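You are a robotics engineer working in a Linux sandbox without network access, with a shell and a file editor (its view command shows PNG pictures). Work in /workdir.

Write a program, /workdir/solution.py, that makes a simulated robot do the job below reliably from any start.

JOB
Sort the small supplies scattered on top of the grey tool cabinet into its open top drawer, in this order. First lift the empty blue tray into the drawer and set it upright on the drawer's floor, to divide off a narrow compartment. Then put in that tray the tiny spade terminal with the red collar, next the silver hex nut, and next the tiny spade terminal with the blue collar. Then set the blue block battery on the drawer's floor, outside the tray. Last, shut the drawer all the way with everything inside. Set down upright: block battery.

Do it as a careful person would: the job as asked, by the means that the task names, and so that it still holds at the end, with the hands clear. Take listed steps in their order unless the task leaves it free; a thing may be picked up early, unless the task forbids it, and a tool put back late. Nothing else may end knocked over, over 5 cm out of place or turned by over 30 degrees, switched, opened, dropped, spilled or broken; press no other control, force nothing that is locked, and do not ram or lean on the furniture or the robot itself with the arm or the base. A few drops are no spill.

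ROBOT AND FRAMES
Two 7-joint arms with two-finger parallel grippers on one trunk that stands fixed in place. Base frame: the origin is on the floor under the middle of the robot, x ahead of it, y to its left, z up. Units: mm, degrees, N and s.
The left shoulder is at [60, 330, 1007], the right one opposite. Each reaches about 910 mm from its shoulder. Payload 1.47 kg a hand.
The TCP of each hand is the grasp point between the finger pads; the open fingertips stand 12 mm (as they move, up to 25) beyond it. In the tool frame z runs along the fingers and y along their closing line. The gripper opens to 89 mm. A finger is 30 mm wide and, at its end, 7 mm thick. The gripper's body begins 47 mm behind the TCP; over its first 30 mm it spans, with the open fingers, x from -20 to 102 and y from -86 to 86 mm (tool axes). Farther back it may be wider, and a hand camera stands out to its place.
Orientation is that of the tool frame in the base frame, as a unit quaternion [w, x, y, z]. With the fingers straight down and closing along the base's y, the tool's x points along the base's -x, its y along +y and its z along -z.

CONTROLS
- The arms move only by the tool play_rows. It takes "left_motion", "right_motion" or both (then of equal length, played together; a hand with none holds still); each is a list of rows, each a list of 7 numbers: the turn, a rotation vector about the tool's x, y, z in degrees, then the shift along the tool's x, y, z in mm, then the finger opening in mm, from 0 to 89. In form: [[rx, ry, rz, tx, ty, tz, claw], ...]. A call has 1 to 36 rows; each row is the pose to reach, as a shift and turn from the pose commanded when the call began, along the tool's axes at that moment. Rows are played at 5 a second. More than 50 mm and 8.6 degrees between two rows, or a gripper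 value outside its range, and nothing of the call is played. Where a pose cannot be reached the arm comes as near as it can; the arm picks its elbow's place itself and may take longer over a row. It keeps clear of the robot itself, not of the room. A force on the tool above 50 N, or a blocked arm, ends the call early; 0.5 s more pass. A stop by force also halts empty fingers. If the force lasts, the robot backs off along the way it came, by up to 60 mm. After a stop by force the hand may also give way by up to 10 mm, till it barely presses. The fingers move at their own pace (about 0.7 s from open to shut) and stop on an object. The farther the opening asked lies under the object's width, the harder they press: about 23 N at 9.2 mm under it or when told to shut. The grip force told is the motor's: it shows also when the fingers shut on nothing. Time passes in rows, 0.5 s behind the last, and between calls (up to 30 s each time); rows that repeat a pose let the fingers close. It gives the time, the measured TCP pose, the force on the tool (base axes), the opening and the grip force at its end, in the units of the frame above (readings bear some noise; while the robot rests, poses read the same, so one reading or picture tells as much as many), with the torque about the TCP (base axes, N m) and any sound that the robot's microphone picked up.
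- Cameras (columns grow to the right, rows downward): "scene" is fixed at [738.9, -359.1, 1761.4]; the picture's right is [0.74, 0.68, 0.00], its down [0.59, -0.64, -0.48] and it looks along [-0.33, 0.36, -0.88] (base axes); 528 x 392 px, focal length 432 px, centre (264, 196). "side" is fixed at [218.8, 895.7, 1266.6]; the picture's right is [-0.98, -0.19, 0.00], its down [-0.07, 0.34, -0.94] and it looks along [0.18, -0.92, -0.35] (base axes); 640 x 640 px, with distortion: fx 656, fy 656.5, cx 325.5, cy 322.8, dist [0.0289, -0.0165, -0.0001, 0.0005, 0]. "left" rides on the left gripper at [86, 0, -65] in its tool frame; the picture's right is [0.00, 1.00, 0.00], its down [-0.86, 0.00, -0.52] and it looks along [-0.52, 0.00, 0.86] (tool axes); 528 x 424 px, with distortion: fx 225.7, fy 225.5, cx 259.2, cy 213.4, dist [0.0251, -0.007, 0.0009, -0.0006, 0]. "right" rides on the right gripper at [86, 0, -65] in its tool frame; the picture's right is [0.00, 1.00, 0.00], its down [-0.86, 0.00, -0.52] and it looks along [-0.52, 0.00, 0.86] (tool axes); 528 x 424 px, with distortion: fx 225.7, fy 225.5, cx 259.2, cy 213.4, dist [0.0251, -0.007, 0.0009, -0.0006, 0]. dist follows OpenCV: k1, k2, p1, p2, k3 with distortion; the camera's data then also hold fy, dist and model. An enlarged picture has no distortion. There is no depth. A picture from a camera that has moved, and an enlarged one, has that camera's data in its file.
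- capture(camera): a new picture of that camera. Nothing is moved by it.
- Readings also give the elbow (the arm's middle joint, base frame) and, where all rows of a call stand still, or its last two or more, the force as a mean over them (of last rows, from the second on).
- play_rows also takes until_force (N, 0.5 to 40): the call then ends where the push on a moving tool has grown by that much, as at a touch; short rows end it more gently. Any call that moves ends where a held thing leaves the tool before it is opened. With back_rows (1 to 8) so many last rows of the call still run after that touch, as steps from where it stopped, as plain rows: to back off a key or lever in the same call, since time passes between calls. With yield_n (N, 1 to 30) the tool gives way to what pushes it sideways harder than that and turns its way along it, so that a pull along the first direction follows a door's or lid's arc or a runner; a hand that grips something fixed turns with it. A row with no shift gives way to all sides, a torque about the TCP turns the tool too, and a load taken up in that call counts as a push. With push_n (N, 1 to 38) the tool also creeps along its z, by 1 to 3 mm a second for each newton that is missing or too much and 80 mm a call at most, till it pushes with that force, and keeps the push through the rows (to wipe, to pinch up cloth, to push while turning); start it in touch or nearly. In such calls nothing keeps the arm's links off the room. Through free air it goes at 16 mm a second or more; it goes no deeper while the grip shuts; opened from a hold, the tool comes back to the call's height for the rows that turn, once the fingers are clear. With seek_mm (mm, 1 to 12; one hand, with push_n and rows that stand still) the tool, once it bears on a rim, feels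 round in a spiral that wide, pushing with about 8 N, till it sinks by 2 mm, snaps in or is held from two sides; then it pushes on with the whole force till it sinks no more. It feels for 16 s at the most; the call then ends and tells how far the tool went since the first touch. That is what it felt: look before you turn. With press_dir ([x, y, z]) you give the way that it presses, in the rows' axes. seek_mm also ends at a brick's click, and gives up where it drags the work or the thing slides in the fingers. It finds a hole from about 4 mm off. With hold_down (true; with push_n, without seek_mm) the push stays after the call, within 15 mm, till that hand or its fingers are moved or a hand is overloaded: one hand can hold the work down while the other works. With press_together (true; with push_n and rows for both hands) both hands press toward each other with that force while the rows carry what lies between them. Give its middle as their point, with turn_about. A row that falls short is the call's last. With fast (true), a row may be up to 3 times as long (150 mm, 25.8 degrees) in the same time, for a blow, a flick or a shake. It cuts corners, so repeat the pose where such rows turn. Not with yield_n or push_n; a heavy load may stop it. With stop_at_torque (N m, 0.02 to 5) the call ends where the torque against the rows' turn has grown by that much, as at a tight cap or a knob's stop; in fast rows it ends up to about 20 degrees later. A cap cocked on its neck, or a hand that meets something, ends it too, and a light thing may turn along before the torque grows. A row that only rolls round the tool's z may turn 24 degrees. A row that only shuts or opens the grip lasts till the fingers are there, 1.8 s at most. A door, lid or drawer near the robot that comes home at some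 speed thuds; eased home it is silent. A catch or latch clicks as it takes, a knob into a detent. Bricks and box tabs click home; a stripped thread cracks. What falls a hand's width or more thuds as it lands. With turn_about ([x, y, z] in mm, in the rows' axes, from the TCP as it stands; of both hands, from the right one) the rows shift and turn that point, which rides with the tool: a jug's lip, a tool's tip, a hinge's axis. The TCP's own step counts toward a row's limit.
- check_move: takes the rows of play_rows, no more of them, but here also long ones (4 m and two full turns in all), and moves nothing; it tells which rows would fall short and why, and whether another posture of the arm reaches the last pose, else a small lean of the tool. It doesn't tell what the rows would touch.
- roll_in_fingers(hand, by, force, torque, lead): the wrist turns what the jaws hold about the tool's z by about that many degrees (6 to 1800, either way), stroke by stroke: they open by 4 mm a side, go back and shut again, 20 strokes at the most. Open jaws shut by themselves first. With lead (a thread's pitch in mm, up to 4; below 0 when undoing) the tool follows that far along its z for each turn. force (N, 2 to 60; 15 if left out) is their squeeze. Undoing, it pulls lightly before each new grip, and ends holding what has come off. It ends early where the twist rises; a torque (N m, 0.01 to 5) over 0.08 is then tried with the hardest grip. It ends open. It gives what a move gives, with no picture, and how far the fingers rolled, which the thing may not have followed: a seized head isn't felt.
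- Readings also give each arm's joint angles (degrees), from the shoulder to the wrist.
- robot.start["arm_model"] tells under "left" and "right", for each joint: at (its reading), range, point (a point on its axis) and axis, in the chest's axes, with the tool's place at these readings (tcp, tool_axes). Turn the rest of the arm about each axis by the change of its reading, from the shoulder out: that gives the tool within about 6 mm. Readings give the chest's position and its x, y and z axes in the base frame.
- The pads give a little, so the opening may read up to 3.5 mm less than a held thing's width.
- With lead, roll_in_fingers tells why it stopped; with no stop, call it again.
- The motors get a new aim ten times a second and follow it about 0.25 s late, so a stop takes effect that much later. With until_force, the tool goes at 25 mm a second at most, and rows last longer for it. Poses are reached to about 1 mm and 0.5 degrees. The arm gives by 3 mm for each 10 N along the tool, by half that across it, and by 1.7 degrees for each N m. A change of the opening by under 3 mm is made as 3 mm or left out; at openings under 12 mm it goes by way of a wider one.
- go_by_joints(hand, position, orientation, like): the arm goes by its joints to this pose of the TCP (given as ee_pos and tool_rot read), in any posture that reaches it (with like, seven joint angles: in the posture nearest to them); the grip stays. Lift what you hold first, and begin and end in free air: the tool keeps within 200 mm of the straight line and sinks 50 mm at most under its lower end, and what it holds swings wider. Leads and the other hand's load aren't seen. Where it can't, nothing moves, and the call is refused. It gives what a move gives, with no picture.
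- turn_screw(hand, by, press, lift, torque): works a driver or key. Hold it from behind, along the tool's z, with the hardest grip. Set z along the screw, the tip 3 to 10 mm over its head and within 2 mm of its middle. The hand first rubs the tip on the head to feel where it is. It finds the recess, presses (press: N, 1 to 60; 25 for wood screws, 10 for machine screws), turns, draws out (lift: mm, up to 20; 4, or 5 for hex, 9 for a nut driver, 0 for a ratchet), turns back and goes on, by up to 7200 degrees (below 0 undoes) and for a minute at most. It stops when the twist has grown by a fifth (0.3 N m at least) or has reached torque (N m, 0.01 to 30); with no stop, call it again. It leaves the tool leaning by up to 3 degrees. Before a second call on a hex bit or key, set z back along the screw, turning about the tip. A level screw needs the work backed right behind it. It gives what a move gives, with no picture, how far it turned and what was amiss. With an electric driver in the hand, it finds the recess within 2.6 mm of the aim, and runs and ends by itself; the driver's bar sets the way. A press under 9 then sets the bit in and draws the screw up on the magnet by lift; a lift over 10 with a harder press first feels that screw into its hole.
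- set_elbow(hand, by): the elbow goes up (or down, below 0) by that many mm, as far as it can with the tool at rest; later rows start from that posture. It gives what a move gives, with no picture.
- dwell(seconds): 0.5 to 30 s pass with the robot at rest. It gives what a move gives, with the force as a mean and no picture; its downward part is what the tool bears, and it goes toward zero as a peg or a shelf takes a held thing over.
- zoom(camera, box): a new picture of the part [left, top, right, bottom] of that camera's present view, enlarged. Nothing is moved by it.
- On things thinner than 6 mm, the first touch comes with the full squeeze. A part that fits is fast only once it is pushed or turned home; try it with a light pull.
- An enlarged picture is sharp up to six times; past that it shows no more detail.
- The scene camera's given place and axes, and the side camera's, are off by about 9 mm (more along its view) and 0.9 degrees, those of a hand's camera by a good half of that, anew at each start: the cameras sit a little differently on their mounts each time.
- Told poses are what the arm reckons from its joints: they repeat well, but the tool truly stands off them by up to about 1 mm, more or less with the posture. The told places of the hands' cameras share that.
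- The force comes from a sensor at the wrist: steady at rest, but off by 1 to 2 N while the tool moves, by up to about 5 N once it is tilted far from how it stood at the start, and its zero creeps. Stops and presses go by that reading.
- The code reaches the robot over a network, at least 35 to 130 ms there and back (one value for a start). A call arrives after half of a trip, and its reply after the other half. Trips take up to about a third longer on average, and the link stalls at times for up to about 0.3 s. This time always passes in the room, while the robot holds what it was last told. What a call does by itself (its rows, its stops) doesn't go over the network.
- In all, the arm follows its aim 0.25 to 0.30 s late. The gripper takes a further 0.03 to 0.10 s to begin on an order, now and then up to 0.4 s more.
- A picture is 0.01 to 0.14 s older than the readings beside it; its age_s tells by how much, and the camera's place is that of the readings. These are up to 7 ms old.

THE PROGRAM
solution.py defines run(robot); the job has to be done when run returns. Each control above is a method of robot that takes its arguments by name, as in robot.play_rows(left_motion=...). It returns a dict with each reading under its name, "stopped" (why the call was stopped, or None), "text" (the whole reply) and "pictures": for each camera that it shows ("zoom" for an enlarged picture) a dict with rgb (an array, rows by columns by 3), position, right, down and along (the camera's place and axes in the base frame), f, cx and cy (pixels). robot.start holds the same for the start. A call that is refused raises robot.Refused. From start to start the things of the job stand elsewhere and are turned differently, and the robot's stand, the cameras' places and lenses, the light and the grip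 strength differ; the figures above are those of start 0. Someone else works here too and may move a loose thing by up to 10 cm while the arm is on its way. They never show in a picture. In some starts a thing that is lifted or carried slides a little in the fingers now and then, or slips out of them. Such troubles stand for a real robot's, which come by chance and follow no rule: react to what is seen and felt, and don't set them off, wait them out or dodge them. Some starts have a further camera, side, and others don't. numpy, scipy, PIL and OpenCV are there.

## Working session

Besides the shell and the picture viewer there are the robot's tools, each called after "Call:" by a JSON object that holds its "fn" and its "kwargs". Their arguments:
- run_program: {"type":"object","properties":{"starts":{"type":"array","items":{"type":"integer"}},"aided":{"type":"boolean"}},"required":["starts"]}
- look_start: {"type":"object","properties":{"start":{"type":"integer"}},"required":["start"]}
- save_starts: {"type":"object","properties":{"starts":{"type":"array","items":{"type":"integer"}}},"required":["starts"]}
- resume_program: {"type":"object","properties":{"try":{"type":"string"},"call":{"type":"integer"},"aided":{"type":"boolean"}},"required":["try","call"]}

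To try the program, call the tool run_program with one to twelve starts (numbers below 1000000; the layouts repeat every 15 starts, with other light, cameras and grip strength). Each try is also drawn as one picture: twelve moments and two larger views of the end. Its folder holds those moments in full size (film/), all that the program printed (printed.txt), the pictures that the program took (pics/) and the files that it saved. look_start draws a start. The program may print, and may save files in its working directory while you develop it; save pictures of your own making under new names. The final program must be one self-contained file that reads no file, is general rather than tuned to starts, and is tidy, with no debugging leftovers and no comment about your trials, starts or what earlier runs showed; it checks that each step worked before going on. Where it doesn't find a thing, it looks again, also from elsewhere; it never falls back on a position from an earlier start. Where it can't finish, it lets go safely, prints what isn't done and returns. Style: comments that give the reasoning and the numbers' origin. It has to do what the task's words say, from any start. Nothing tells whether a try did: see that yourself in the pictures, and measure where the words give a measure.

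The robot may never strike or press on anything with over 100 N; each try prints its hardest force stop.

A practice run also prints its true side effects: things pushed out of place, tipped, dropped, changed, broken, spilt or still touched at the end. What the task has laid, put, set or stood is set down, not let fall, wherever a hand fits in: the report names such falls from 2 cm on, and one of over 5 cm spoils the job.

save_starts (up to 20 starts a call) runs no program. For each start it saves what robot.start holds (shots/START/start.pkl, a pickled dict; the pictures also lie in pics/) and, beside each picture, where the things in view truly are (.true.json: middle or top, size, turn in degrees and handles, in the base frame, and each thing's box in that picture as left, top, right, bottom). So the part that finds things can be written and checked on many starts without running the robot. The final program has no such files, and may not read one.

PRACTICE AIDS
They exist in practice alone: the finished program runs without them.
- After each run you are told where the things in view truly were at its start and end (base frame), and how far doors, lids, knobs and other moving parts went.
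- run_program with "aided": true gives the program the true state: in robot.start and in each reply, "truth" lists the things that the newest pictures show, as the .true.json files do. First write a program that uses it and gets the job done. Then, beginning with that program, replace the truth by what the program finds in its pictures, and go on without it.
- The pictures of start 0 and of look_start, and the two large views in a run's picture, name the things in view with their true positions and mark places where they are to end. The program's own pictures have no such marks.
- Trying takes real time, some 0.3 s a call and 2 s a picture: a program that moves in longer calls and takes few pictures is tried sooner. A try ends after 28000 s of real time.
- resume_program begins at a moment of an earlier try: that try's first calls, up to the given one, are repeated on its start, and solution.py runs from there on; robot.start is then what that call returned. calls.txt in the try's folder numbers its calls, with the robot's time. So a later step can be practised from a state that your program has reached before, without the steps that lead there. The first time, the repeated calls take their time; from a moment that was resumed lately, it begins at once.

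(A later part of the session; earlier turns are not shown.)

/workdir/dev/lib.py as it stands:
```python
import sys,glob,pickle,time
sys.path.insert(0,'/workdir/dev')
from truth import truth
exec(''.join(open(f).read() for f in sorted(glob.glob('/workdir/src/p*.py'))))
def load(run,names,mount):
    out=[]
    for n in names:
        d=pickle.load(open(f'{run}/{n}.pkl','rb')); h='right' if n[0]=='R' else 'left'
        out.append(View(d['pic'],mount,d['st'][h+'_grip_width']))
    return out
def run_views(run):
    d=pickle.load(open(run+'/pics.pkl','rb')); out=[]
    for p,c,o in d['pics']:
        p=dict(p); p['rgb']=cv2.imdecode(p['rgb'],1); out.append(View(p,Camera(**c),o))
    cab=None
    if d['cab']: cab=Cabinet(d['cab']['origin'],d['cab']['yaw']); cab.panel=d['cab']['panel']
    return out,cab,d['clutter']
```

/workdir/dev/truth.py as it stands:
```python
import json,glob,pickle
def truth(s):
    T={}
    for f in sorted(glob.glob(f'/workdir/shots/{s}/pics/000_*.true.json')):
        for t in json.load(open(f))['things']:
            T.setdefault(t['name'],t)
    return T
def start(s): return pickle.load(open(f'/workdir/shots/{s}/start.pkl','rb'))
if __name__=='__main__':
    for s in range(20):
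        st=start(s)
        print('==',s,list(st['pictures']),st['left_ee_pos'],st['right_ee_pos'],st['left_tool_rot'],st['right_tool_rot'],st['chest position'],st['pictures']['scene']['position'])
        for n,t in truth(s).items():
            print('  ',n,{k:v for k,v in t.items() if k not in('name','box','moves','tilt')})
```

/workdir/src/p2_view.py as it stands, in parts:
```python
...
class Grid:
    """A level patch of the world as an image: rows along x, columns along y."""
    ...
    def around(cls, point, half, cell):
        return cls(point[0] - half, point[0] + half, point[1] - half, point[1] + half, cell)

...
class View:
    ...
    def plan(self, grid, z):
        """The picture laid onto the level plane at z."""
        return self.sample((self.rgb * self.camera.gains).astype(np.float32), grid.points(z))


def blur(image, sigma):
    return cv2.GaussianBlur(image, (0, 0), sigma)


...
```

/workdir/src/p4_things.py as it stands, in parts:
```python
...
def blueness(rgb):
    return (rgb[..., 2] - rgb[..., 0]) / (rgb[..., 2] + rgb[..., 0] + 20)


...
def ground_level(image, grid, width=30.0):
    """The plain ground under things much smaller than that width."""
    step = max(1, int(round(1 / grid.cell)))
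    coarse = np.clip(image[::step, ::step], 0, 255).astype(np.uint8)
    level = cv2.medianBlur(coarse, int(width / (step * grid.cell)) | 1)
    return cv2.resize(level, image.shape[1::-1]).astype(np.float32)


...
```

Call:
{"fn": "run_program", "kwargs": {"starts": [41,42,44,46,50,51]}}

```text
start 41: the program ran to its end; ended at 359 s after 187 calls; force stops 0; side effects: none; picture: runs/031_start41/film.png
truly, at the start (base frame, mm): small parts tray middle [543.0, 71.0, 971.0], turned 153.0 degrees; top tool cabinet drawer inside top [431.0, 60.0, 799.0], turned -90.0 degrees; red spade terminal middle [551.0, 213.0, 962.0], turned 61.0 degrees; hex nut middle [640.0, 195.0, 962.0], turned 165.0 degrees; blue spade terminal middle [671.0, 183.0, 962.0], turned 101.0 degrees; block battery middle [549.0, 173.0, 984.0], turned 9.0 degrees; top tool cabinet drawer middle [331.0, 60.0, 841.0], slid to 200.0 (shut 0.0, open 375.0); marker pen middle [321.0, -73.0, 808.0], turned -109.0 degrees; hex key set middle [370.0, 115.0, 813.0], turned -72.0 degrees; kitchen scale tare button middle [626.0, 256.0, 979.0], slid to -0.0 (shut 0.0, open 2.0); tape measure middle [334.0, 273.0, 832.0], turned -105.0 degrees
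truly, at the end (base frame, mm): small parts tray middle [487.0, 59.0, 810.0], turned 90.0 degrees; red spade terminal middle [495.0, 96.0, 805.0], turned 0.0 degrees; hex nut middle [491.0, 59.0, 805.0], turned -178.0 degrees; blue spade terminal middle [496.0, 26.0, 805.0], turned 180.0 degrees; block battery middle [514.0, 199.0, 823.0], turned 90.0 degrees; top tool cabinet drawer middle [531.0, 60.0, 841.0], slid to -0.0 (shut 0.0, open 375.0); kitchen scale tare button middle [626.0, 256.0, 979.0], slid to -0.0 (shut 0.0, open 2.0); alcohol bottle cap middle [600.0, 560.0, 968.0], turned -110.0 degrees; kitchen scale middle [710.0, 314.0, 969.0], turned -88.0 degrees
truly, parts that move: top tool cabinet drawer slides from 0 (shut) to 375 (open) mm: 200 at the start, -0 to 200 on the way, -0 at the end; kitchen scale tare button slides from 0 (shut) to 2 (open) mm: -0 at the start, -0 to -0 on the way, -0 at the end; second tool cabinet drawer slides from 0 (shut) to 375 (open) mm: 0 at the start, 0 to 0 on the way, 0 at the end; third tool cabinet drawer slides from 0 (shut) to 375 (open) mm: 0 at the start, 0 to 0 on the way, 0 at the end
Done: everything is in the drawer, and the drawer is shut.

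start 42: the program ran to its end; ended at 385 s after 194 calls; force stops 0; side effects: none; picture: runs/031_start42/film.png
truly, at the start (base frame, mm): small parts tray middle [543.0, -39.0, 971.0], turned 102.0 degrees; top tool cabinet drawer inside top [431.0, 60.0, 799.0], turned -90.0 degrees; red spade terminal middle [590.0, 339.0, 962.0], turned -64.0 degrees; hex nut middle [507.0, -168.0, 962.0], turned 165.0 degrees; blue spade terminal middle [432.0, -150.0, 962.0], turned -6.0 degrees; block battery middle [683.0, -40.0, 984.0], turned -114.0 degrees; top tool cabinet drawer middle [331.0, 60.0, 841.0], slid to 200.0 (shut 0.0, open 375.0); marker pen middle [321.0, -73.0, 808.0], turned -109.0 degrees; kitchen scale tare button middle [626.0, 137.0, 979.0], slid to -0.0 (shut 0.0, open 2.0)
truly, at the end (base frame, mm): small parts tray middle [485.0, 55.0, 810.0], turned -90.0 degrees; red spade terminal middle [497.0, 88.0, 805.0], turned 90.0 degrees; hex nut middle [491.0, 53.0, 805.0], turned 178.0 degrees; blue spade terminal middle [487.0, 24.0, 805.0], turned -1.0 degrees; block battery middle [512.0, 200.0, 823.0], turned -90.0 degrees; top tool cabinet drawer middle [531.0, 60.0, 841.0], slid to -0.0 (shut 0.0, open 375.0); alcohol bottle cap middle [600.0, 560.0, 968.0], turned -110.0 degrees
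truly, parts that move: top tool cabinet drawer slides from 0 (shut) to 375 (open) mm: 200 at the start, -0 to 200 on the way, -0 at the end; kitchen scale tare button slides from 0 (shut) to 2 (open) mm: -0 at the start, -0 to -0 on the way, -0 at the end; second tool cabinet drawer slides from 0 (shut) to 375 (open) mm: 0 at the start, 0 to 0 on the way, 0 at the end; third tool cabinet drawer slides from 0 (shut) to 375 (open) mm: 0 at the start, 0 to 0 on the way, 0 at the end
Done: everything is in the drawer, and the drawer is shut.

start 44: the program ran to its end; ended at 499 s after 298 calls; force stops 0; side effects: none; picture: runs/031_start44/film.png
truly, at the start (base frame, mm): small parts tray middle [701.0, -169.0, 971.0], turned 26.0 degrees; top tool cabinet drawer inside top [431.0, 10.0, 799.0], turned -90.0 degrees; red spade terminal middle [639.0, -50.0, 962.0], turned -76.0 degrees; hex nut middle [518.0, 122.0, 962.0], turned -100.0 degrees; blue spade terminal middle [588.0, 60.0, 962.0], turned 174.0 degrees; block battery middle [758.0, -34.0, 984.0], turned 171.0 degrees; top tool cabinet drawer middle [331.0, 10.0, 841.0], slid to 200.0 (shut 0.0, open 375.0); kitchen scale tare button middle [657.0, 152.0, 979.0], slid to -0.0 (shut 0.0, open 2.0); tape measure middle [334.0, 223.0, 832.0], turned -105.0 degrees
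truly, at the end (base frame, mm): small parts tray middle [292.0, 9.0, 810.0], turned 90.0 degrees; top tool cabinet drawer inside top [431.0, 10.0, 799.0], turned -90.0 degrees; red spade terminal middle [303.0, 43.0, 805.0], turned 180.0 degrees; hex nut middle [298.0, 11.0, 805.0], turned -61.0 degrees; blue spade terminal middle [298.0, 60.0, 806.0], turned 89.0 degrees; block battery middle [758.0, -34.0, 984.0], turned 171.0 degrees; top tool cabinet drawer middle [331.0, 10.0, 841.0], slid to 200.0 (shut 0.0, open 375.0)
truly, parts that move: top tool cabinet drawer slides from 0 (shut) to 375 (open) mm: 200 at the start, 200 to 200 on the way, 200 at the end; kitchen scale tare button slides from 0 (shut) to 2 (open) mm: -0 at the start, -0 to -0 on the way, -0 at the end; second tool cabinet drawer slides from 0 (shut) to 375 (open) mm: 0 at the start, 0 to 0 on the way, 0 at the end; third tool cabinet drawer slides from 0 (shut) to 375 (open) mm: 0 at the start, 0 to 0 on the way, 0 at the end
tray: stopped in row 7 (right hand): the held thing left the tool; the commanded pose is now the measured one
blue terminal: stopped in row 3 (left hand): the held thing left the tool; the commanded pose is now the measured one
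blue terminal: it is no longer where it was seen
Not done (the blue terminal wasn't found): the blue terminal isn't put away, the battery isn't put away, the drawer isn't shut

start 46: the program ran to its end; ended at 486 s after 256 calls; force stops 0; side effects: none; picture: runs/031_start46/film.png
truly, at the start (base frame, mm): small parts tray middle [618.0, 32.0, 971.0], turned -98.0 degrees; top tool cabinet drawer inside top [431.0, 60.0, 799.0], turned -90.0 degrees; red spade terminal middle [462.0, -7.0, 962.0], turned 81.0 degrees; hex nut middle [505.0, -49.0, 962.0], turned -5.0 degrees; blue spade terminal middle [539.0, -14.0, 962.0], turned -109.0 degrees; block battery middle [449.0, 148.0, 984.0], turned -143.0 degrees; top tool cabinet drawer middle [331.0, 60.0, 841.0], slid to 200.0 (shut 0.0, open 375.0); marker pen middle [321.0, -73.0, 808.0], turned -109.0 degrees; hex key set middle [370.0, 115.0, 813.0], turned -72.0 degrees
truly, at the end (base frame, mm): small parts tray middle [287.0, 54.0, 810.0], turned 90.0 degrees; top tool cabinet drawer inside top [431.0, 60.0, 799.0], turned -90.0 degrees; red spade terminal middle [294.0, 24.0, 805.0], turned 0.0 degrees; hex nut middle [293.0, 55.0, 805.0], turned -35.0 degrees; blue spade terminal middle [290.0, 81.0, 805.0], turned -179.0 degrees; block battery middle [320.0, -180.0, 823.0], turned 90.0 degrees; top tool cabinet drawer middle [331.0, 60.0, 841.0], slid to 200.0 (shut 0.0, open 375.0); alcohol bottle cap middle [600.0, 560.0, 968.0], turned -110.0 degrees; kitchen scale tare button middle [626.0, 231.0, 979.0], slid to -0.0 (shut 0.0, open 2.0); kitchen scale middle [710.0, 289.0, 969.0], turned -88.0 degrees
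truly, parts that move: top tool cabinet drawer slides from 0 (shut) to 375 (open) mm: 200 at the start, 200 to 200 on the way, 200 at the end; kitchen scale tare button slides from 0 (shut) to 2 (open) mm: -0 at the start, -0 to -0 on the way, -0 at the end; second tool cabinet drawer slides from 0 (shut) to 375 (open) mm: 0 at the start, 0 to 0 on the way, 0 at the end; third tool cabinet drawer slides from 0 (shut) to 375 (open) mm: 0 at the start, 0 to 0 on the way, 0 at the end
battery: it is no longer where it was seen
battery: the hand met something on its way down
battery: the hand met something on its way down
battery: the hand met something on its way down
battery: the hand met something on its way down
battery: the hand met something on its way down
battery: the hand met something on its way down
battery: the hand met something on its way down
battery: the hand met something on its way down
battery: the hand met something on its way down
battery: stopped in row 4 (left hand): the held thing left the tool; the commanded pose is now the measured one
battery: stopped in row 17 (left hand): the held thing left the tool; the commanded pose is now the measured one
battery: it is no longer where it was seen
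Not done (battery: no success in 14 tries): the battery isn't put away, the drawer isn't shut

start 50: the program ran to its end; ended at 383 s after 198 calls; force stops 0; side effects: none; picture: runs/031_start50/film.png
truly, at the start (base frame, mm): small parts tray middle [635.0, -85.0, 971.0], turned 74.0 degrees; top tool cabinet drawer inside top [431.0, 60.0, 799.0], turned -90.0 degrees; red spade terminal middle [500.0, 148.0, 962.0], turned -100.0 degrees; hex nut middle [603.0, -194.0, 962.0], turned -28.0 degrees; blue spade terminal middle [528.0, -56.0, 962.0], turned 109.0 degrees; block battery middle [471.0, -185.0, 984.0], turned 49.0 degrees; top tool cabinet drawer middle [331.0, 60.0, 841.0], slid to 200.0 (shut 0.0, open 375.0); kitchen scale tare button middle [626.0, 43.0, 979.0], slid to -0.0 (shut 0.0, open 2.0); hex key set middle [370.0, 115.0, 813.0], turned -72.0 degrees
truly, at the end (base frame, mm): small parts tray middle [484.0, 45.0, 810.0], turned -90.0 degrees; red spade terminal middle [494.0, 77.0, 805.0], turned -1.0 degrees; hex nut middle [493.0, 37.0, 805.0], turned -58.0 degrees; blue spade terminal middle [486.0, 59.0, 805.0], turned 101.0 degrees; block battery middle [518.0, 199.0, 823.0], turned 90.0 degrees; top tool cabinet drawer middle [531.0, 60.0, 841.0], slid to -0.0 (shut 0.0, open 375.0)
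truly, parts that move: top tool cabinet drawer slides from 0 (shut) to 375 (open) mm: 200 at the start, -0 to 200 on the way, -0 at the end; kitchen scale tare button slides from 0 (shut) to 2 (open) mm: -0 at the start, -0 to -0 on the way, -0 at the end; second tool cabinet drawer slides from 0 (shut) to 375 (open) mm: 0 at the start, 0 to 0 on the way, 0 at the end; third tool cabinet drawer slides from 0 (shut) to 375 (open) mm: 0 at the start, 0 to 0 on the way, 0 at the end
Done: everything is in the drawer, and the drawer is shut.

start 51: the program ran to its end; ended at 374 s after 195 calls; force stops 0; side effects: none; picture: runs/031_start51/film.png
truly, at the start (base frame, mm): small parts tray middle [679.0, 7.0, 971.0], turned 13.0 degrees; top tool cabinet drawer inside top [431.0, 60.0, 799.0], turned -90.0 degrees; red spade terminal middle [653.0, 122.0, 962.0], turned -78.0 degrees; hex nut middle [469.0, 342.0, 962.0], turned -37.0 degrees; blue spade terminal middle [481.0, 194.0, 962.0], turned 115.0 degrees; block battery middle [564.0, -181.0, 984.0], turned 32.0 degrees; top tool cabinet drawer middle [331.0, 60.0, 841.0], slid to 200.0 (shut 0.0, open 375.0); marker pen middle [321.0, -73.0, 808.0], turned -109.0 degrees; kitchen scale tare button middle [626.0, 241.0, 979.0], slid to -0.0 (shut 0.0, open 2.0); hex key set middle [370.0, 115.0, 813.0], turned -72.0 degrees; tape measure middle [334.0, 273.0, 832.0], turned -105.0 degrees
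truly, at the end (base frame, mm): small parts tray middle [482.0, 54.0, 810.0], turned -90.0 degrees; red spade terminal middle [493.0, 88.0, 805.0], turned -3.0 degrees; hex nut middle [491.0, 46.0, 805.0], turned -38.0 degrees; blue spade terminal middle [490.0, 20.0, 805.0], turned 180.0 degrees; block battery middle [516.0, 201.0, 823.0], turned 90.0 degrees; top tool cabinet drawer middle [531.0, 60.0, 841.0], slid to -0.0 (shut 0.0, open 375.0); kitchen scale tare button middle [626.0, 241.0, 979.0], slid to -0.0 (shut 0.0, open 2.0); alcohol bottle cap middle [600.0, 560.0, 968.0], turned -110.0 degrees; kitchen scale middle [710.0, 299.0, 969.0], turned -88.0 degrees
truly, parts that move: top tool cabinet drawer slides from 0 (shut) to 375 (open) mm: 200 at the start, -0 to 200 on the way, -0 at the end; kitchen scale tare button slides from 0 (shut) to 2 (open) mm: -0 at the start, -0 to -0 on the way, -0 at the end; second tool cabinet drawer slides from 0 (shut) to 375 (open) mm: 0 at the start, 0 to 0 on the way, 0 at the end; third tool cabinet drawer slides from 0 (shut) to 375 (open) mm: 0 at the start, 0 to 0 on the way, 0 at the end
Done: everything is in the drawer, and the drawer is shut.
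```

```bash
cd /workdir && awk '/sightings \[blue/{f=1} f' runs/031_start44/log.txt | cut -c1-190 | grep -v "^  view" | head -75
```

```text
  > sightings [blue terminal] -> [Thing(588.2,59.3 z960 yaw-7 s0.93 h5) Thing(788.3,-10.7 z960 yaw-14 s0.57 h5) Thing(637.6,-165.7 z960 yaw-122 s0.38 h5) Thing(673.3,-135.1 z960 yaw-147 s0.3
127 t246.7 l 13  [553.1, 77.7, 1070.5] F [0.2, 0.0, 0.2] w 88.8 0.1 q3 18 q4 120 q7 -3 ey 312 
  > sight [blue terminal left view42 Thing(588.2,59.3 z960 yaw-7 s0.93 h5) 15] -> Thing(588.3,60.4 z960 yaw-6 s0.99 h5) 0.1s
  > locate [blue terminal] -> [Thing(588.3,60.4 z960 yaw-6 s0.99 h5) view42] 1.0s
  > is_stowed [blue terminal Thing(588.3,60.4 z960 yaw-6 s0.99 h5)] -> False 0.0s
  > plan_grasp [blue terminal left Thing(588.3,60.4 z960 yaw-6 s0.99 h5) view42] -> Grasp(Pose(588.3,60.4,985.6 y-6 p0 r0) o21 c0.2) 0.3s
130 t249.9 l 9  [588.1, 59.8, 1055.3] F [0.0, 0.0, 0.4] w 20.8 0.0 q3 19 q4 70 q7 26 ey 273 
131 t252.2 l 8 uf4.0 [588.2, 61.2, 1017.7] F [0.1, -0.1, 0.1] w 20.8 0.1 q3 19 q4 77 q7 25 ey 276 
  > sight [blue terminal left view44 Thing(588.3,60.4 z960 yaw-6 s0.99 h5) 8] -> Thing(587.9,59.8 z960 yaw-6 s0.96 h5) 0.1s
134 t254.3 l 6 uf4.0 [588.2, 59.4, 992.7] F [0.0, -0.2, 0.0] w 20.8 0.1 q3 19 q4 81 q7 26 ey 276 
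135 t256.4 l 9 uf2.5 [588.0, 59.1, 984.4] F [-0.1, -0.2, 0.6] w 20.8 0.1 q3 19 q4 83 q7 26 ey 276 TOUCH
136 t257.7 l 3  [588.1, 59.0, 984.4] F [0.2, -0.2, 2.1] w 20.8 0.0 q3 19 q4 83 q7 26 ey 276 
137 t259.1 l 3  [588.0, 58.8, 984.2] F [0.0, -0.6, 2.3] w 7.6 27.9 q3 19 q4 83 q7 26 ey 276 
138 t261.4 l 8  [588.3, 60.9, 1017.0] F [-0.1, -0.3, -0.2] w 7.6 28.3 q3 18 q4 77 q7 25 ey 275 
  > pick_up [blue terminal Thing(588.3,60.4 z960 yaw-6 s0.99 h5) left Grasp(Pose(588.3,60.4,985.6 y-6 p0 r0) o21 c0.2)] -> None 0.1s
139 t262.9 l 4  [588.4, 61.0, 1055.2] F [0.0, -0.3, -0.1] w 7.6 27.8 q3 18 q4 69 q7 25 ey 272 
  > plan_setting [left] -> [Pose(293.0,-26.6,827.8 y-0 p0 r0) Thing(293.3,-26.0 z802 yaw-0 s0.00 h5)] 0.8s
  > way_in [left Pose(293.0,-26.6,1055.0 y-0 p0 r0)] -> [Pose(450.6,-157.1,1055.0 y-3 p-0 r-0) Pose(293.0,-26.6,1055.0 y-0 p0 r0)] 0.0s
140 t268.4 l 20  [292.8, -26.3, 1053.9] F [0.3, -0.3, -0.1] w 7.6 27.9 q3 23 q4 114 q7 53 ey 318 
  > sight [tray left view46 Thing(287.0,4.0 z799 yaw-90 s0.62 h22) 110] -> None 0.5s
  > follow_tray [left view46] -> False 0.5s
143 t276.9 l 36 uf4.0 [292.0, -26.3, 874.1] F [0.0, 0.0, 0.0] w 7.6 28.1 q3 25 q4 134 q7 57 ey 289 
144 t278.1 l 5 uf4.0 [293.0, -26.7, 861.9] F [0.2, -0.4, 0.1] w 0.0 22.8 q3 25 q4 135 q7 57 ey 284 stopped in row 3 (left hand): the held thing left the tool; the commanded pose is now the m
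  ! set_down [left] Mishap('stopped in row 3 (left hand): the held thing left the tool; the commanded pose is now the measured one')
145 t280.9 l 11  [293.0, -26.4, 1055.4] F [0.2, -0.3, -0.3] w 0.0 22.7 q3 23 q4 114 q7 53 ey 318 
146 t284.8 l 16  [424.4, 393.8, 1296.9] F [0.1, -0.5, -0.1] w 88.8 0.1 q3 -13 q4 62 q7 0 ey 339 
147 t285.9 l 0  [424.4, 393.3, 1296.7] F [0.0, -0.5, -0.2] w 88.8 0.0 q3 -13 q4 62 q7 1 ey 339 
  > recover [] -> None 0.0s
148 t289.6 l 15  [287.2, 7.4, 1070.2] F [0.1, 0.1, 0.0] w 88.8 0.0 q3 14 q4 146 q7 -12 ey 415 
  > sight [blue terminal left view48 Thing(293.2,-26.1 z799 yaw-6 s0.99 h5) 15] -> Thing(304.8,-34.1 z799 yaw129 s0.62 h5) 0.1s
  > sight [tray left view48 Thing(287.0,4.0 z799 yaw-90 s0.62 h22) 110] -> Thing(286.7,3.8 z799 yaw-90 s0.71 h22) 0.5s
  > follow_tray [left view48] -> False 0.5s
  > locate [blue terminal] -> [Thing(304.8,-34.1 z802 yaw129 s0.62 h5) view48] 0.6s
  > is_stowed [blue terminal Thing(304.8,-34.1 z802 yaw129 s0.62 h5)] -> True 0.0s
  > plan_grasp [blue terminal left Thing(304.8,-34.1 z802 yaw129 s0.62 h5) view48] -> Grasp(Pose(297.3,-24.7,827.6 y-51 p0 r0) o21 c25.9) 0.5s
  > plan_grasp [blue terminal right Thing(304.8,-34.1 z802 yaw129 s0.62 h5) view48] -> Grasp(Pose(297.3,-24.7,827.6 y-51 p0 r0) o21 c26.9) 0.5s
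  > plan_rake [blue terminal Thing(304.8,-34.1 z802 yaw129 s0.62 h5)] -> None 1.2s
  > rake [blue terminal Thing(304.8,-34.1 z802 yaw129 s0.62 h5)] -> False 1.2s
152 t294.8 l 7  [298.1, -24.8, 1054.8] F [0.1, -0.2, -0.1] w 20.8 0.0 q3 22 q4 113 q7 1 ey 317 
153 t302.6 l 36 uf4.0 [296.3, -25.3, 878.5] F [-0.1, -0.2, 0.0] w 20.8 0.0 q3 24 q4 134 q7 4 ey 289 
154 t304.1 l 4 uf4.0 [297.0, -24.4, 860.1] F [0.0, -0.2, 0.2] w 20.8 0.1 q3 24 q4 136 q7 5 ey 285 
  > sight [blue terminal left view51 Thing(304.8,-34.1 z802 yaw129 s0.62 h5) 8] -> None 0.1s
  ! pick_up [blue terminal] Mishap('it is no longer where it was seen')
157 t307.3 l 11  [297.4, -24.9, 1055.5] F [0.0, -0.2, 0.0] w 20.8 0.0 q3 22 q4 114 q7 1 ey 319 
158 t311.1 l 16  [426.5, 392.6, 1297.8] F [0.1, -0.4, -0.3] w 88.8 0.0 q3 -10 q4 61 q7 1 ey 338 
  > recover [] -> None 0.0s
159 t314.9 l 15  [288.3, -2.1, 1071.2] F [0.2, 0.0, 0.0] w 88.8 0.0 q3 15 q4 145 q7 -12 ey 410 
  > sight [blue terminal left view53 Thing(304.8,-34.1 z802 yaw129 s0.62 h5) 15] -> Thing(304.8,-33.7 z802 yaw128 s0.63 h5) 0.1s
  > sight [tray left view53 Thing(286.7,3.8 z799 yaw-90 s0.71 h22) 110] -> Thing(286.6,3.9 z799 yaw-90 s0.63 h22) 0.4s
  > follow_tray [left view53] -> False 0.4s
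  > locate [blue terminal] -> [Thing(304.8,-33.7 z802 yaw128 s0.63 h5) view53] 0.5s
  > is_stowed [blue terminal Thing(304.8,-33.7 z802 yaw128 s0.63 h5)] -> True 0.0s
  > plan_grasp [blue terminal left Thing(304.8,-33.7 z802 yaw128 s0.63 h5) view53] -> Grasp(Pose(295.4,-25.7,830.7 y-42 p-10 r3) o25 c30.6) 0.5s
  > plan_grasp [blue terminal right Thing(304.8,-33.7 z802 yaw128 s0.63 h5) view53] -> Grasp(Pose(295.4,-25.7,830.7 y-42 p-10 r3) o25 c31.4) 0.5s
  > plan_rake [blue terminal Thing(304.8,-33.7 z802 yaw128 s0.63 h5)] -> None 1.1s
  > rake [blue terminal Thing(304.8,-33.7 z802 yaw128 s0.63 h5)] -> False 1.1s
163 t320.5 l 10  [295.6, -25.0, 1055.3] F [0.1, -0.1, 0.1] w 24.4 0.0 q3 28 q4 102 q7 14 ey 290 
164 t328.3 l 36 uf4.0 [295.0, -25.5, 877.4] F [-0.1, -0.3, 0.1] w 24.4 0.0 q3 28 q4 124 q7 18 ey 269 
165 t329.6 l 3 uf4.0 [295.5, -25.6, 862.2] F [-0.1, -0.3, -0.2] w 24.4 0.1 q3 28 q4 125 q7 18 ey 265 
  > sight [blue terminal left view56 Thing(304.8,-33.7 z802 yaw128 s0.63 h5) 8] -> None 0.1s
168 t331.5 l 5 uf4.0 [295.2, -25.2, 837.9] F [-0.1, -0.4, 0.1] w 24.4 0.1 q3 27 q4 126 q7 20 ey 257 
169 t333.7 l 9 uf2.5 [295.5, -26.4, 830.4] F [-0.2, -0.1, 0.6] w 24.4 0.1 q3 27 q4 126 q7 20 ey 255 TOUCH
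170 t334.9 l 3  [295.1, -26.2, 830.3] F [-0.3, -0.9, 2.8] w 24.8 0.7 q3 27 q4 126 q7 20 ey 256 
171 t336.6 l 3  [295.3, -26.0, 829.1] F [-0.1, -0.2, 0.4] w 2.8 24.1 q3 27 q4 126 q7 20 ey 255 
172 t338.9 l 8  [295.1, -25.1, 862.9] F [-0.1, -0.2, -0.1] w 2.8 24.6 q3 28 q4 125 q7 18 ey 266 
  > pick_up [blue terminal Thing(304.8,-33.7 z802 yaw128 s0.63 h5) left Grasp(Pose(295.4,-25.7,830.7 y-42 p-10 r3) o25 c30.6)] -> None 0.1s
173 t341.7 l 11  [295.0, -25.4, 1054.6] F [0.0, -0.2, -0.2] w 2.8 24.6 q3 28 q4 103 q7 14 ey 290 
  > plan_setting [left] -> [Pose(295.8,-23.3,827.8 y-90 p0 r0) Thing(294.8,-40.0 z802 yaw270 s0.00 h5)] 0.7s
  > way_in [left Pose(295.8,-23.3,1055.0 y-90 p0 r0)] -> [Pose(295.8,-23.3,1055.0 y-90 p0 r0)] 0.0s
174 t345.1 l 10  [295.6, -24.2, 1055.4] F [0.0, -0.2, 0.1] w 2.8 24.5 q3 23 q4 114 q7 -38 ey 318 
  > sight [tray left view58 Thing(286.6,3.9 z799 yaw-90 s0.63 h22) 110] -> Thing(293.2,12.3 z799 yaw89 s-0.07 h22) 0.4s
  overlap 0.91
  overlap 0.77
  > follow_tray [left view58] -> True 0.4s
  > plan_setting [left] -> [Pose(296.6,52.6,831.7 y90 p-24 r0) Thing(297.6,58.2 z802 yaw90 s0.00 h5)] 0.7s
```

```bash
cd /workdir && awk '/sightings \[battery/{f=1} f' runs/031_start46/log.txt | cut -c1-200 | grep -v "^  view" | head -50; echo ...;  awk '/sightings \[battery/{f=1} f' runs/031_start46/log.txt | grep "plan_grasp\|TOUCH\|left the tool\|locate" | cut -c1-200 | tail -32
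```

```text
  > sightings [battery] -> [Thing(449.3,148.3 z960 yaw35 s0.57 h45)] 1.4s
136 t268.2 l 11  [412.0, 166.2, 1068.2] F [1.3, 0.5, -0.1] w 88.8 0.1 q3 8 q4 147 q7 -8 ey 363 
  > sight [battery left view43 Thing(449.3,148.3 z960 yaw35 s0.57 h45) 15] -> Thing(448.9,148.1 z960 yaw37 s0.83 h45) 0.5s
  > locate [battery] -> [Thing(448.9,148.1 z960 yaw37 s0.83 h45) view43] 1.9s
  > is_stowed [battery Thing(448.9,148.1 z960 yaw37 s0.83 h45)] -> False 0.0s
  > plan_grasp [battery left Thing(448.9,148.1 z960 yaw37 s0.83 h45) view43] -> Grasp(Pose(448.9,148.1,1001.0 y37 p0 r0) o42 c0.6) 0.1s
139 t272.4 l 14  [449.9, 147.8, 1056.1] F [0.1, -0.4, -0.1] w 41.9 0.1 q3 28 q4 113 q7 57 ey 304 
140 t273.2 l 1 uf4.0 [448.7, 148.6, 1055.1] F [0.2, 0.1, 0.2] w 41.9 0.1 q3 28 q4 113 q7 57 ey 304 
  > sight [battery left view45 Thing(448.9,148.1 z960 yaw37 s0.83 h45) 8] -> None 0.0s
  ! pick_up [battery] Mishap('it is no longer where it was seen')
143 t276.1 l 11  [425.3, 393.6, 1297.6] F [0.6, 0.1, -0.5] w 88.8 0.2 q3 6 q4 61 q7 0 ey 336 
  > recover [] -> None 0.0s
144 t278.9 l 11  [411.9, 165.2, 1070.7] F [1.3, -0.1, -0.1] w 88.8 0.0 q3 17 q4 147 q7 -15 ey 327 
  > sight [battery left view47 Thing(448.9,148.1 z960 yaw37 s0.83 h45) 15] -> Thing(449.0,147.9 z960 yaw37 s0.84 h45) 0.3s
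  > locate [battery] -> [Thing(449.0,147.9 z960 yaw37 s0.84 h45) view47] 0.4s
  > is_stowed [battery Thing(449.0,147.9 z960 yaw37 s0.84 h45)] -> False 0.0s
  > plan_grasp [battery left Thing(449.0,147.9 z960 yaw37 s0.84 h45) view47] -> Grasp(Pose(449.0,147.9,1001.0 y-143 p0 r0) o42 c1.2) 0.1s
147 t284.4 l 22  [449.5, 147.4, 1054.4] F [0.3, -0.2, -0.2] w 41.9 0.1 q3 -3 q4 113 q7 -118 ey 331 
148 t285.2 l 1 uf4.0 [449.1, 148.3, 1056.7] F [0.3, -0.4, -0.3] w 42.2 0.0 q3 -3 q4 113 q7 -118 ey 331 
  > sight [battery left view49 Thing(449.0,147.9 z960 yaw37 s0.84 h45) 8] -> Thing(449.9,149.2 z960 yaw37 s0.84 h45) 0.3s
151 t287.4 l 6 uf4.0 [448.4, 147.7, 1030.0] F [0.0, -0.1, -0.2] w 41.9 0.1 q3 -2 q4 116 q7 -118 ey 330 
152 t289.9 l 10 uf4.0 [449.3, 147.3, 1001.0] F [0.4, -0.3, -0.2] w 41.9 0.0 q3 -2 q4 121 q7 -118 ey 329 
  overlap 0.83
154 t291.6 l 3  [449.1, 147.3, 1001.8] F [0.9, -0.7, 1.7] w 17.5 28.2 q3 -2 q4 121 q7 -118 ey 329 
155 t294.4 l 10  [449.2, 148.3, 1055.7] F [0.2, -0.1, -0.4] w 17.5 0.1 q3 -2 q4 113 q7 -118 ey 331 
  > pick_up [battery Thing(449.0,147.9 z960 yaw37 s0.84 h45) left Grasp(Pose(449.0,147.9,1001.0 y-143 p0 r0) o42 c1.2)] -> None 0.3s
  > plan_setting [left] -> [Pose(311.9,199.3,840.0 y-90 p0 r0) Thing(311.9,199.3 z799 yaw90 s0.00 h45)] 0.7s
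  > way_in [left Pose(311.9,199.3,1055.0 y-90 p0 r0)] -> [Pose(311.9,199.3,1055.0 y-90 p0 r0)] 0.0s
156 t297.5 l 9  [311.5, 198.9, 1054.1] F [0.3, -0.4, -1.1] w 17.5 28.1 q3 6 q4 136 q7 -66 ey 374 
  > sight [tray left view52 Thing(287.1,54.6 z799 yaw90 s0.74 h22) 110] -> None 0.3s
  > follow_tray [left view52] -> False 0.3s
159 t305.7 l 36 uf4.0 [312.3, 199.3, 877.6] F [0.2, -0.1, -0.9] w 17.5 27.7 q3 8 q4 161 q7 -66 ey 359 
160 t307.2 l 3 uf4.0 [312.1, 198.7, 865.2] F [0.2, -0.3, 0.3] w 17.5 27.3 q3 8 q4 162 q7 -66 ey 356 TOUCH
161 t308.2 l 1 uf4.0 [312.6, 199.2, 865.1] F [0.0, 0.0, 0.0] w 17.5 28.0 q3 8 q4 162 q7 -67 ey 356 TOUCH
  ! set_down [left] Mishap('the hand met something on its way down')
162 t310.8 l 10  [312.5, 199.4, 1055.1] F [0.4, -0.1, -0.7] w 17.5 27.2 q3 5 q4 136 q7 -66 ey 374 
163 t313.2 l 9  [448.9, 147.7, 1054.3] F [0.3, -0.2, -1.1] w 17.5 27.8 q3 -3 q4 113 q7 -118 ey 331 
164 t315.4 l 7 uf4.0 [449.6, 147.0, 1026.3] F [0.3, -0.4, 0.1] w 17.5 28.7 q3 -3 q4 117 q7 -118 ey 330 TOUCH
165 t316.5 l 1 uf4.0 [449.1, 147.9, 1026.1] F [0.1, -0.3, 0.2] w 17.5 28.6 q3 -3 q4 117 q7 -118 ey 331 TOUCH
  ! recover [] Mishap('the hand met something on its way down')
166 t317.9 l 4  [448.6, 148.2, 1054.9] F [0.2, -0.4, -0.8] w 17.5 28.3 q3 -3 q4 113 q7 -118 ey 331 
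167 t319.1 l 3  [449.1, 147.2, 1054.5] F [0.4, -0.2, -0.9] w 17.5 28.2 q3 -3 q4 113 q7 -118 ey 331 
168 t321.4 l 7 uf4.0 [449.5, 147.7, 1026.3] F [0.4, 0.0, 0.1] w 17.5 28.0 q3 -3 q4 117 q7 -118 ey 330 TOUCH
169 t322.5 l 1 uf4.0 [449.6, 147.6, 1026.3] F [0.2, 0.1, 0.3] w 17.5 27.2 q3 -3 q4 117 q7 -118 ey 331 TOUCH
  ! recover [] Mishap('the hand met something on its way down')
170 t323.9 l 4  [449.6, 148.1, 1054.4] F [0.2, -0.1, -1.0] w 17.5 28.6 q3 -3 q4 113 q7 -118 ey 331 
171 t325.1 l 3  [448.9, 147.1, 1055.6] F [0.4, -0.2, -1.0] w 17.5 27.3 q3 -3 q4 113 q7 -118 ey 331 
172 t327.2 l 7 uf4.0 [449.7, 147.9, 1026.4] F [0.1, 0.1, 0.0] w 17.5 27.9 q3 -3 q4 117 q7 -118 ey 330 TOUCH
173 t328.4 l 1 uf4.0 [449.3, 148.2, 1026.4] F [0.3, 0.0, 0.3] w 17.5 27.6 q3 -3 q4 117 q7 -118 ey 330 TOUCH
  ! recover [] Mishap('the hand met something on its way down')
...
  > locate [battery] -> [Thing(449.0,147.9 z960 yaw37 s0.84 h45) view47] 0.4s
  > plan_grasp [battery left Thing(449.0,147.9 z960 yaw37 s0.84 h45) view47] -> Grasp(Pose(449.0,147.9,1001.0 y-143 p0 r0) o42 c1.2) 0.1s
160 t307.2 l 3 uf4.0 [312.1, 198.7, 865.2] F [0.2, -0.3, 0.3] w 17.5 27.3 q3 8 q4 162 q7 -66 ey 356 TOUCH
161 t308.2 l 1 uf4.0 [312.6, 199.2, 865.1] F [0.0, 0.0, 0.0] w 17.5 28.0 q3 8 q4 162 q7 -67 ey 356 TOUCH
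164 t315.4 l 7 uf4.0 [449.6, 147.0, 1026.3] F [0.3, -0.4, 0.1] w 17.5 28.7 q3 -3 q4 117 q7 -118 ey 330 TOUCH
165 t316.5 l 1 uf4.0 [449.1, 147.9, 1026.1] F [0.1, -0.3, 0.2] w 17.5 28.6 q3 -3 q4 117 q7 -118 ey 331 TOUCH
168 t321.4 l 7 uf4.0 [449.5, 147.7, 1026.3] F [0.4, 0.0, 0.1] w 17.5 28.0 q3 -3 q4 117 q7 -118 ey 330 TOUCH
169 t322.5 l 1 uf4.0 [449.6, 147.6, 1026.3] F [0.2, 0.1, 0.3] w 17.5 27.2 q3 -3 q4 117 q7 -118 ey 331 TOUCH
172 t327.2 l 7 uf4.0 [449.7, 147.9, 1026.4] F [0.1, 0.1, 0.0] w 17.5 27.9 q3 -3 q4 117 q7 -118 ey 330 TOUCH
173 t328.4 l 1 uf4.0 [449.3, 148.2, 1026.4] F [0.3, 0.0, 0.3] w 17.5 27.6 q3 -3 q4 117 q7 -118 ey 330 TOUCH
176 t333.3 l 7 uf4.0 [449.8, 147.1, 1026.5] F [0.6, 0.0, 0.0] w 17.5 27.9 q3 -2 q4 117 q7 -117 ey 330 TOUCH
177 t334.4 l 1 uf4.0 [449.7, 147.8, 1026.3] F [0.0, -0.1, 0.1] w 17.5 28.1 q3 -3 q4 117 q7 -118 ey 330 TOUCH
180 t339.2 l 7 uf4.0 [449.5, 148.0, 1026.2] F [0.3, 0.1, 0.1] w 17.5 28.8 q3 -2 q4 117 q7 -118 ey 330 TOUCH
181 t340.3 l 1 uf4.0 [449.2, 147.9, 1026.2] F [0.3, 0.0, 0.2] w 17.5 27.6 q3 -2 q4 117 q7 -118 ey 330 TOUCH
184 t345.1 l 7 uf4.0 [450.0, 147.6, 1026.1] F [0.5, 0.1, 0.2] w 17.5 27.9 q3 -2 q4 117 q7 -118 ey 330 TOUCH
185 t346.3 l 1 uf4.0 [449.5, 147.7, 1026.1] F [0.2, -0.1, 0.2] w 17.5 27.8 q3 -2 q4 117 q7 -118 ey 330 TOUCH
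188 t351.2 l 7 uf4.0 [449.3, 147.9, 1026.2] F [0.4, 0.2, 0.5] w 17.5 28.0 q3 -2 q4 117 q7 -118 ey 330 TOUCH
189 t352.4 l 1 uf4.0 [448.6, 147.9, 1026.2] F [-0.3, 0.3, 0.2] w 17.5 27.9 q3 -2 q4 118 q7 -118 ey 331 TOUCH
192 t357.2 l 7 uf4.0 [449.9, 147.9, 1026.5] F [0.3, 0.2, 0.1] w 17.5 27.6 q3 -2 q4 117 q7 -118 ey 330 TOUCH
193 t358.3 l 1 uf4.0 [449.4, 147.7, 1026.5] F [0.3, 0.0, 0.1] w 17.5 27.6 q3 -2 q4 117 q7 -118 ey 330 TOUCH
194 t359.5 l 4  [449.8, 147.5, 1049.6] F [0.2, 0.0, -0.2] w 0.0 14.3 q3 -2 q4 114 q7 -118 ey 330 stopped in row 4 (left hand): the held thing left the tool; the commanded pose is now the measured one
  ! recover [] Mishap('stopped in row 4 (left hand): the held thing left the tool; the commanded pose is now the measured one')
  > locate [battery] -> [Thing(448.6,146.7 z960 yaw31 s0.79 h45) view54] 0.3s
  > plan_grasp [battery left Thing(448.6,146.7 z960 yaw31 s0.79 h45) view54] -> Grasp(Pose(448.6,146.7,1001.0 y-149 p0 r0) o42 c2.6) 0.1s
213 t392.0 l 36 uf4.0 [324.4, 202.9, 974.8] F [0.1, -0.1, -0.3] w 0.0 21.4 q3 -11 q4 148 q7 -58 ey 421 stopped in row 17 (left hand): the held thing left the tool; the commanded pose is now the measur
  ! set_down [left] Mishap('stopped in row 17 (left hand): the held thing left the tool; the commanded pose is now the measured one')
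  > locate [battery] -> [Thing(324.3,204.2 z799 yaw90 s0.81 h45) view61] 0.8s
  > plan_grasp [battery left Thing(324.3,204.2 z799 yaw90 s0.81 h45) view61] -> Grasp(Pose(324.3,204.2,840.0 y90 p0 r0) o42 c2.5) 0.1s
  > locate [battery] -> [Thing(324.2,203.8 z799 yaw-90 s0.78 h45) view67] 0.9s
  > plan_grasp [battery left Thing(324.2,203.8 z799 yaw-90 s0.78 h45) view67] -> Grasp(Pose(324.2,203.8,840.0 y-90 p0 r0) o42 c14.0) 0.2s
  > plan_grasp [battery right Thing(324.2,203.8 z799 yaw-90 s0.78 h45) view67] -> Grasp(Pose(324.3,198.1,844.0 y90 p24 r0) o42 c7.6) 0.1s
251 t475.1 r 18 uf4.0 [320.0, -174.4, 844.1] F [0.1, 0.0, 0.6] w 17.5 27.7 q3 22 q4 148 q7 143 ey -310 TOUCH
```

```bash
cd /workdir && cat dev/pm.py; awk '/sightings \[blue/{f=1} f' runs/031_start44/log.txt | cut -c1-170 | sed -n '84,125p'; python3 dev/pm.py 3 500 031_44:49 031_44:52 031_44:57 031_44:63 031_44:66 031_46:46
```

```text
# usage: pm.py cols size run:idx ...
import sys,pickle,cv2,numpy as np
cols=int(sys.argv[1]); size=int(sys.argv[2]); ims=[]
for a in sys.argv[3:]:
    r,i=a.split(':'); n,s=r.split('_'); d=pickle.load(open(f'/workdir/runs/{n}_start{s}/pics.pkl','rb'))
    im=cv2.imdecode(d['pics'][int(i)][0]['rgb'],1)[...,::-1].copy()
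    im=cv2.resize(im,(size,int(size*424/528))); cv2.putText(im,a,(4,16),0,0.55,(0,255,255),1); ims.append(im)
while len(ims)%cols: ims.append(np.zeros_like(ims[0]))
cv2.imwrite('/workdir/dev/v.png',np.vstack([np.hstack(ims[k:k+cols]) for k in range(0,len(ims),cols)]))
  > plan_setting [left] -> [Pose(295.8,-23.3,827.8 y-90 p0 r0) Thing(294.8,-40.0 z802 yaw270 s0.00 h5)] 0.7s
  > way_in [left Pose(295.8,-23.3,1055.0 y-90 p0 r0)] -> [Pose(295.8,-23.3,1055.0 y-90 p0 r0)] 0.0s
174 t345.1 l 10  [295.6, -24.2, 1055.4] F [0.0, -0.2, 0.1] w 2.8 24.5 q3 23 q4 114 q7 -38 ey 318 
  view 58 (424, 528) f226 [ 296. -111. 1120.]
  view 59 (425, 528) f254 [ 297. -111. 1120.]
  > sight [tray left view58 Thing(286.6,3.9 z799 yaw-90 s0.63 h22) 110] -> Thing(293.2,12.3 z799 yaw89 s-0.07 h22) 0.4s
  overlap 0.91
  overlap 0.77
  > follow_tray [left view58] -> True 0.4s
  > plan_setting [left] -> [Pose(296.6,52.6,831.7 y90 p-24 r0) Thing(297.6,58.2 z802 yaw90 s0.00 h5)] 0.7s
177 t351.7 l 23  [266.6, 62.3, 1055.2] F [0.0, 0.1, 0.0] w 2.8 24.9 q3 24 q4 132 q7 79 ey 325 
178 t353.6 l 6  [297.3, 53.3, 1054.6] F [-0.2, -0.1, 0.0] w 2.8 24.9 q3 27 q4 138 q7 104 ey 309 
  view 60 (424, 528) f226 [ 298.  158. 1079.]
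  view 61 (425, 528) f230 [ 298.  158. 1079.]
  > sight [tray left view60 Thing(293.2,12.3 z799 yaw89 s-0.07 h22) 110] -> Thing(294.1,9.1 z799 yaw-88 s-0.10 h22) 0.5s
  > follow_tray [left view60] -> False 0.5s
181 t362.1 l 36 uf4.0 [295.9, 52.4, 878.5] F [0.1, -0.2, 0.3] w 2.8 25.3 q3 40 q4 157 q7 90 ey 304 
182 t363.8 l 5 uf4.0 [296.8, 52.9, 853.4] F [0.0, 0.0, 0.1] w 2.8 24.9 q3 41 q4 158 q7 86 ey 301 
183 t365.8 l 7 uf2.5 [296.9, 52.8, 835.7] F [0.3, 0.0, 0.8] w 2.8 24.8 q3 43 q4 158 q7 84 ey 299 
184 t367.3 l 3  [297.1, 52.9, 834.7] F [0.0, 0.0, 0.2] w 12.8 0.0 q3 43 q4 158 q7 83 ey 299 
185 t369.1 l 6  [297.2, 53.0, 869.8] F [0.1, -0.1, 0.1] w 12.8 0.1 q3 40 q4 157 q7 89 ey 304 
  > set_down [left] -> None 2.4s
186 t371.8 l 10  [297.6, 53.8, 1055.3] F [-0.1, 0.0, 0.0] w 12.8 0.0 q3 27 q4 138 q7 104 ey 310 
187 t377.8 l 27  [283.4, 86.8, 1069.7] F [0.1, 0.0, 0.3] w 88.4 0.0 q3 4 q4 154 q7 -5 ey 470 
  view 62 (424, 528) f226 [ 312.   57. 1170.]
  view 63 (425, 528) f1091 [ 312.   57. 1170.]
  > sight [blue terminal left view62 Thing(297.6,58.2 z802 yaw90 s0.00 h5) 15] -> None 0.1s
  view 64 (425, 528) f396 [ 312.   57. 1170.]
  > sight [blue terminal left view62 Thing(297.6,58.2 z802 yaw90 s0.00 h5) 120] -> None 0.2s
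191 t379.8 l 4  [279.8, 145.2, 1069.9] F [0.0, 0.1, 0.4] w 88.4 0.0 q3 2 q4 158 q7 -3 ey 478 
  view 65 (424, 528) f226 [ 312.  119. 1170.]
  view 66 (425, 528) f1091 [ 312.  119. 1170.]
  > sight [blue terminal left view65 Thing(297.6,58.2 z802 yaw90 s0.00 h5) 15] -> None 0.1s
  view 67 (425, 528) f399 [ 312.  119. 1170.]
  > sight [blue terminal left view65 Thing(297.6,58.2 z802 yaw90 s0.00 h5) 120] -> None 0.2s
195 t382.0 l 5  [284.9, 53.0, 1070.1] F [0.3, 0.1, 0.3] w 88.4 0.1 q3 6 q4 151 q7 -6 ey 455 
  view 68 (424, 528) f226 [ 312.   21. 1170.]
  view 69 (425, 528) f1093 [ 312.   21. 1170.]
  > sight [blue terminal left view68 Thing(301.8,83.0 z799 yaw0 s0.00 h5) 15] -> None 0.1s
  view 70 (425, 528) f399 [ 312.   22. 1170.]
  > sight [blue terminal left view68 Thing(301.8,83.0 z799 yaw0 s0.00 h5) 120] -> None 0.2s
199 t384.2 l 4  [289.0, -22.7, 1070.7] F [0.0, 0.1, 0.3] w 88.4 0.1 q3 9 q4 143 q7 -7 ey 415 
```

View /workdir/dev/v.png

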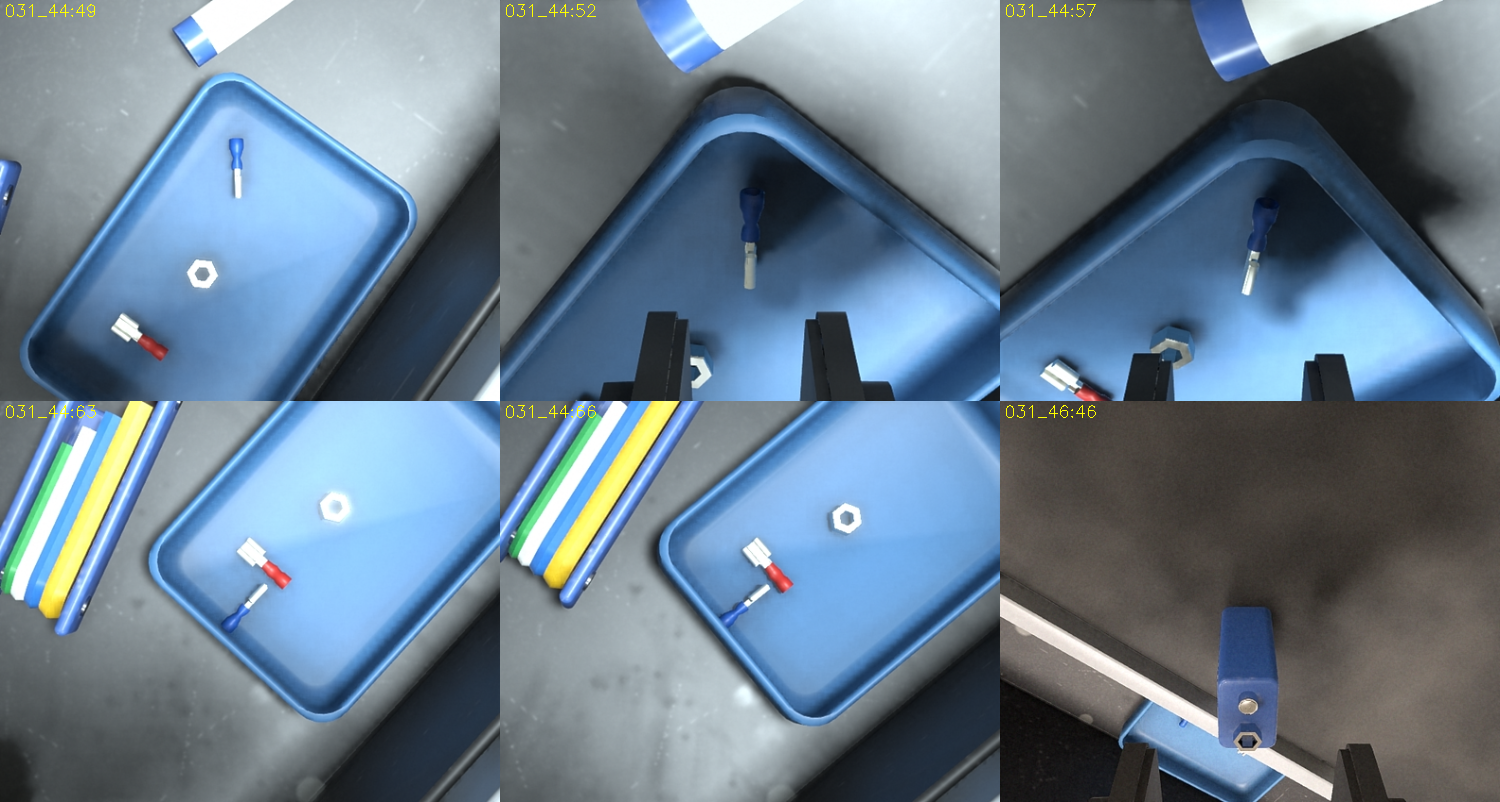

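```bash
cd /workdir && cat > dev/t_hue.py <<'E'
exec(open('/workdir/dev/lib.py').read())
cases=[('031_start44',63,(298,60)),('031_start44',66,(298,60)),('031_start44',52,(304,-34)),('031_start44',49,(304,-34))]
import re
for r in ('031_start41','031_start42','031_start46','031_start50','031_start51','029_start33','029_start39','029_start43','028_start35','028_start37','027_start36'):
    L=open(f'/workdir/runs/{r}/log.txt').read()
    m=re.findall(r'locate \[blue terminal\] -> \[Thing\(([\d.-]+),([\d.-]+) z802.*view(\d+)',L)
    if m: cases.append((r,int(m[-1][2])+1,(float(m[-1][0]),float(m[-1][1]))))
ims=[]
for r,i,xy in cases:
    V,cab,_=run_views('/workdir/runs/'+r); g=Grid.around(np.array(xy),30,0.25); rgb,seen=V[i].plan(g,804.5); rgb=blur(rgb,1.2)
    R,G,B=np.moveaxis(rgb,-1,0)
    hue=((B-G)-0.6*(B-R))/(B+20)
    gr=ground_level(rgb,g); old=blueness(rgb)-np.maximum(blueness(gr)-0.05,0)
    def show(x,lo,hi): return cv2.applyColorMap(np.clip((x-lo)/(hi-lo)*255,0,255).astype(np.uint8),cv2.COLORMAP_JET)
    ims.append(cv2.resize(np.vstack([np.clip(rgb[...,::-1],0,255).astype(np.uint8),show(old,0,0.4),show(hue,-0.15,0.25)]),(190,570)))
while len(ims)%8: ims.append(ims[0]*0)
cv2.imwrite('/workdir/dev/v.png',np.vstack([np.hstack(ims[k:k+8]) for k in range(0,len(ims),8)]))
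E
python3 dev/t_hue.py
```

```text
(no output)
```

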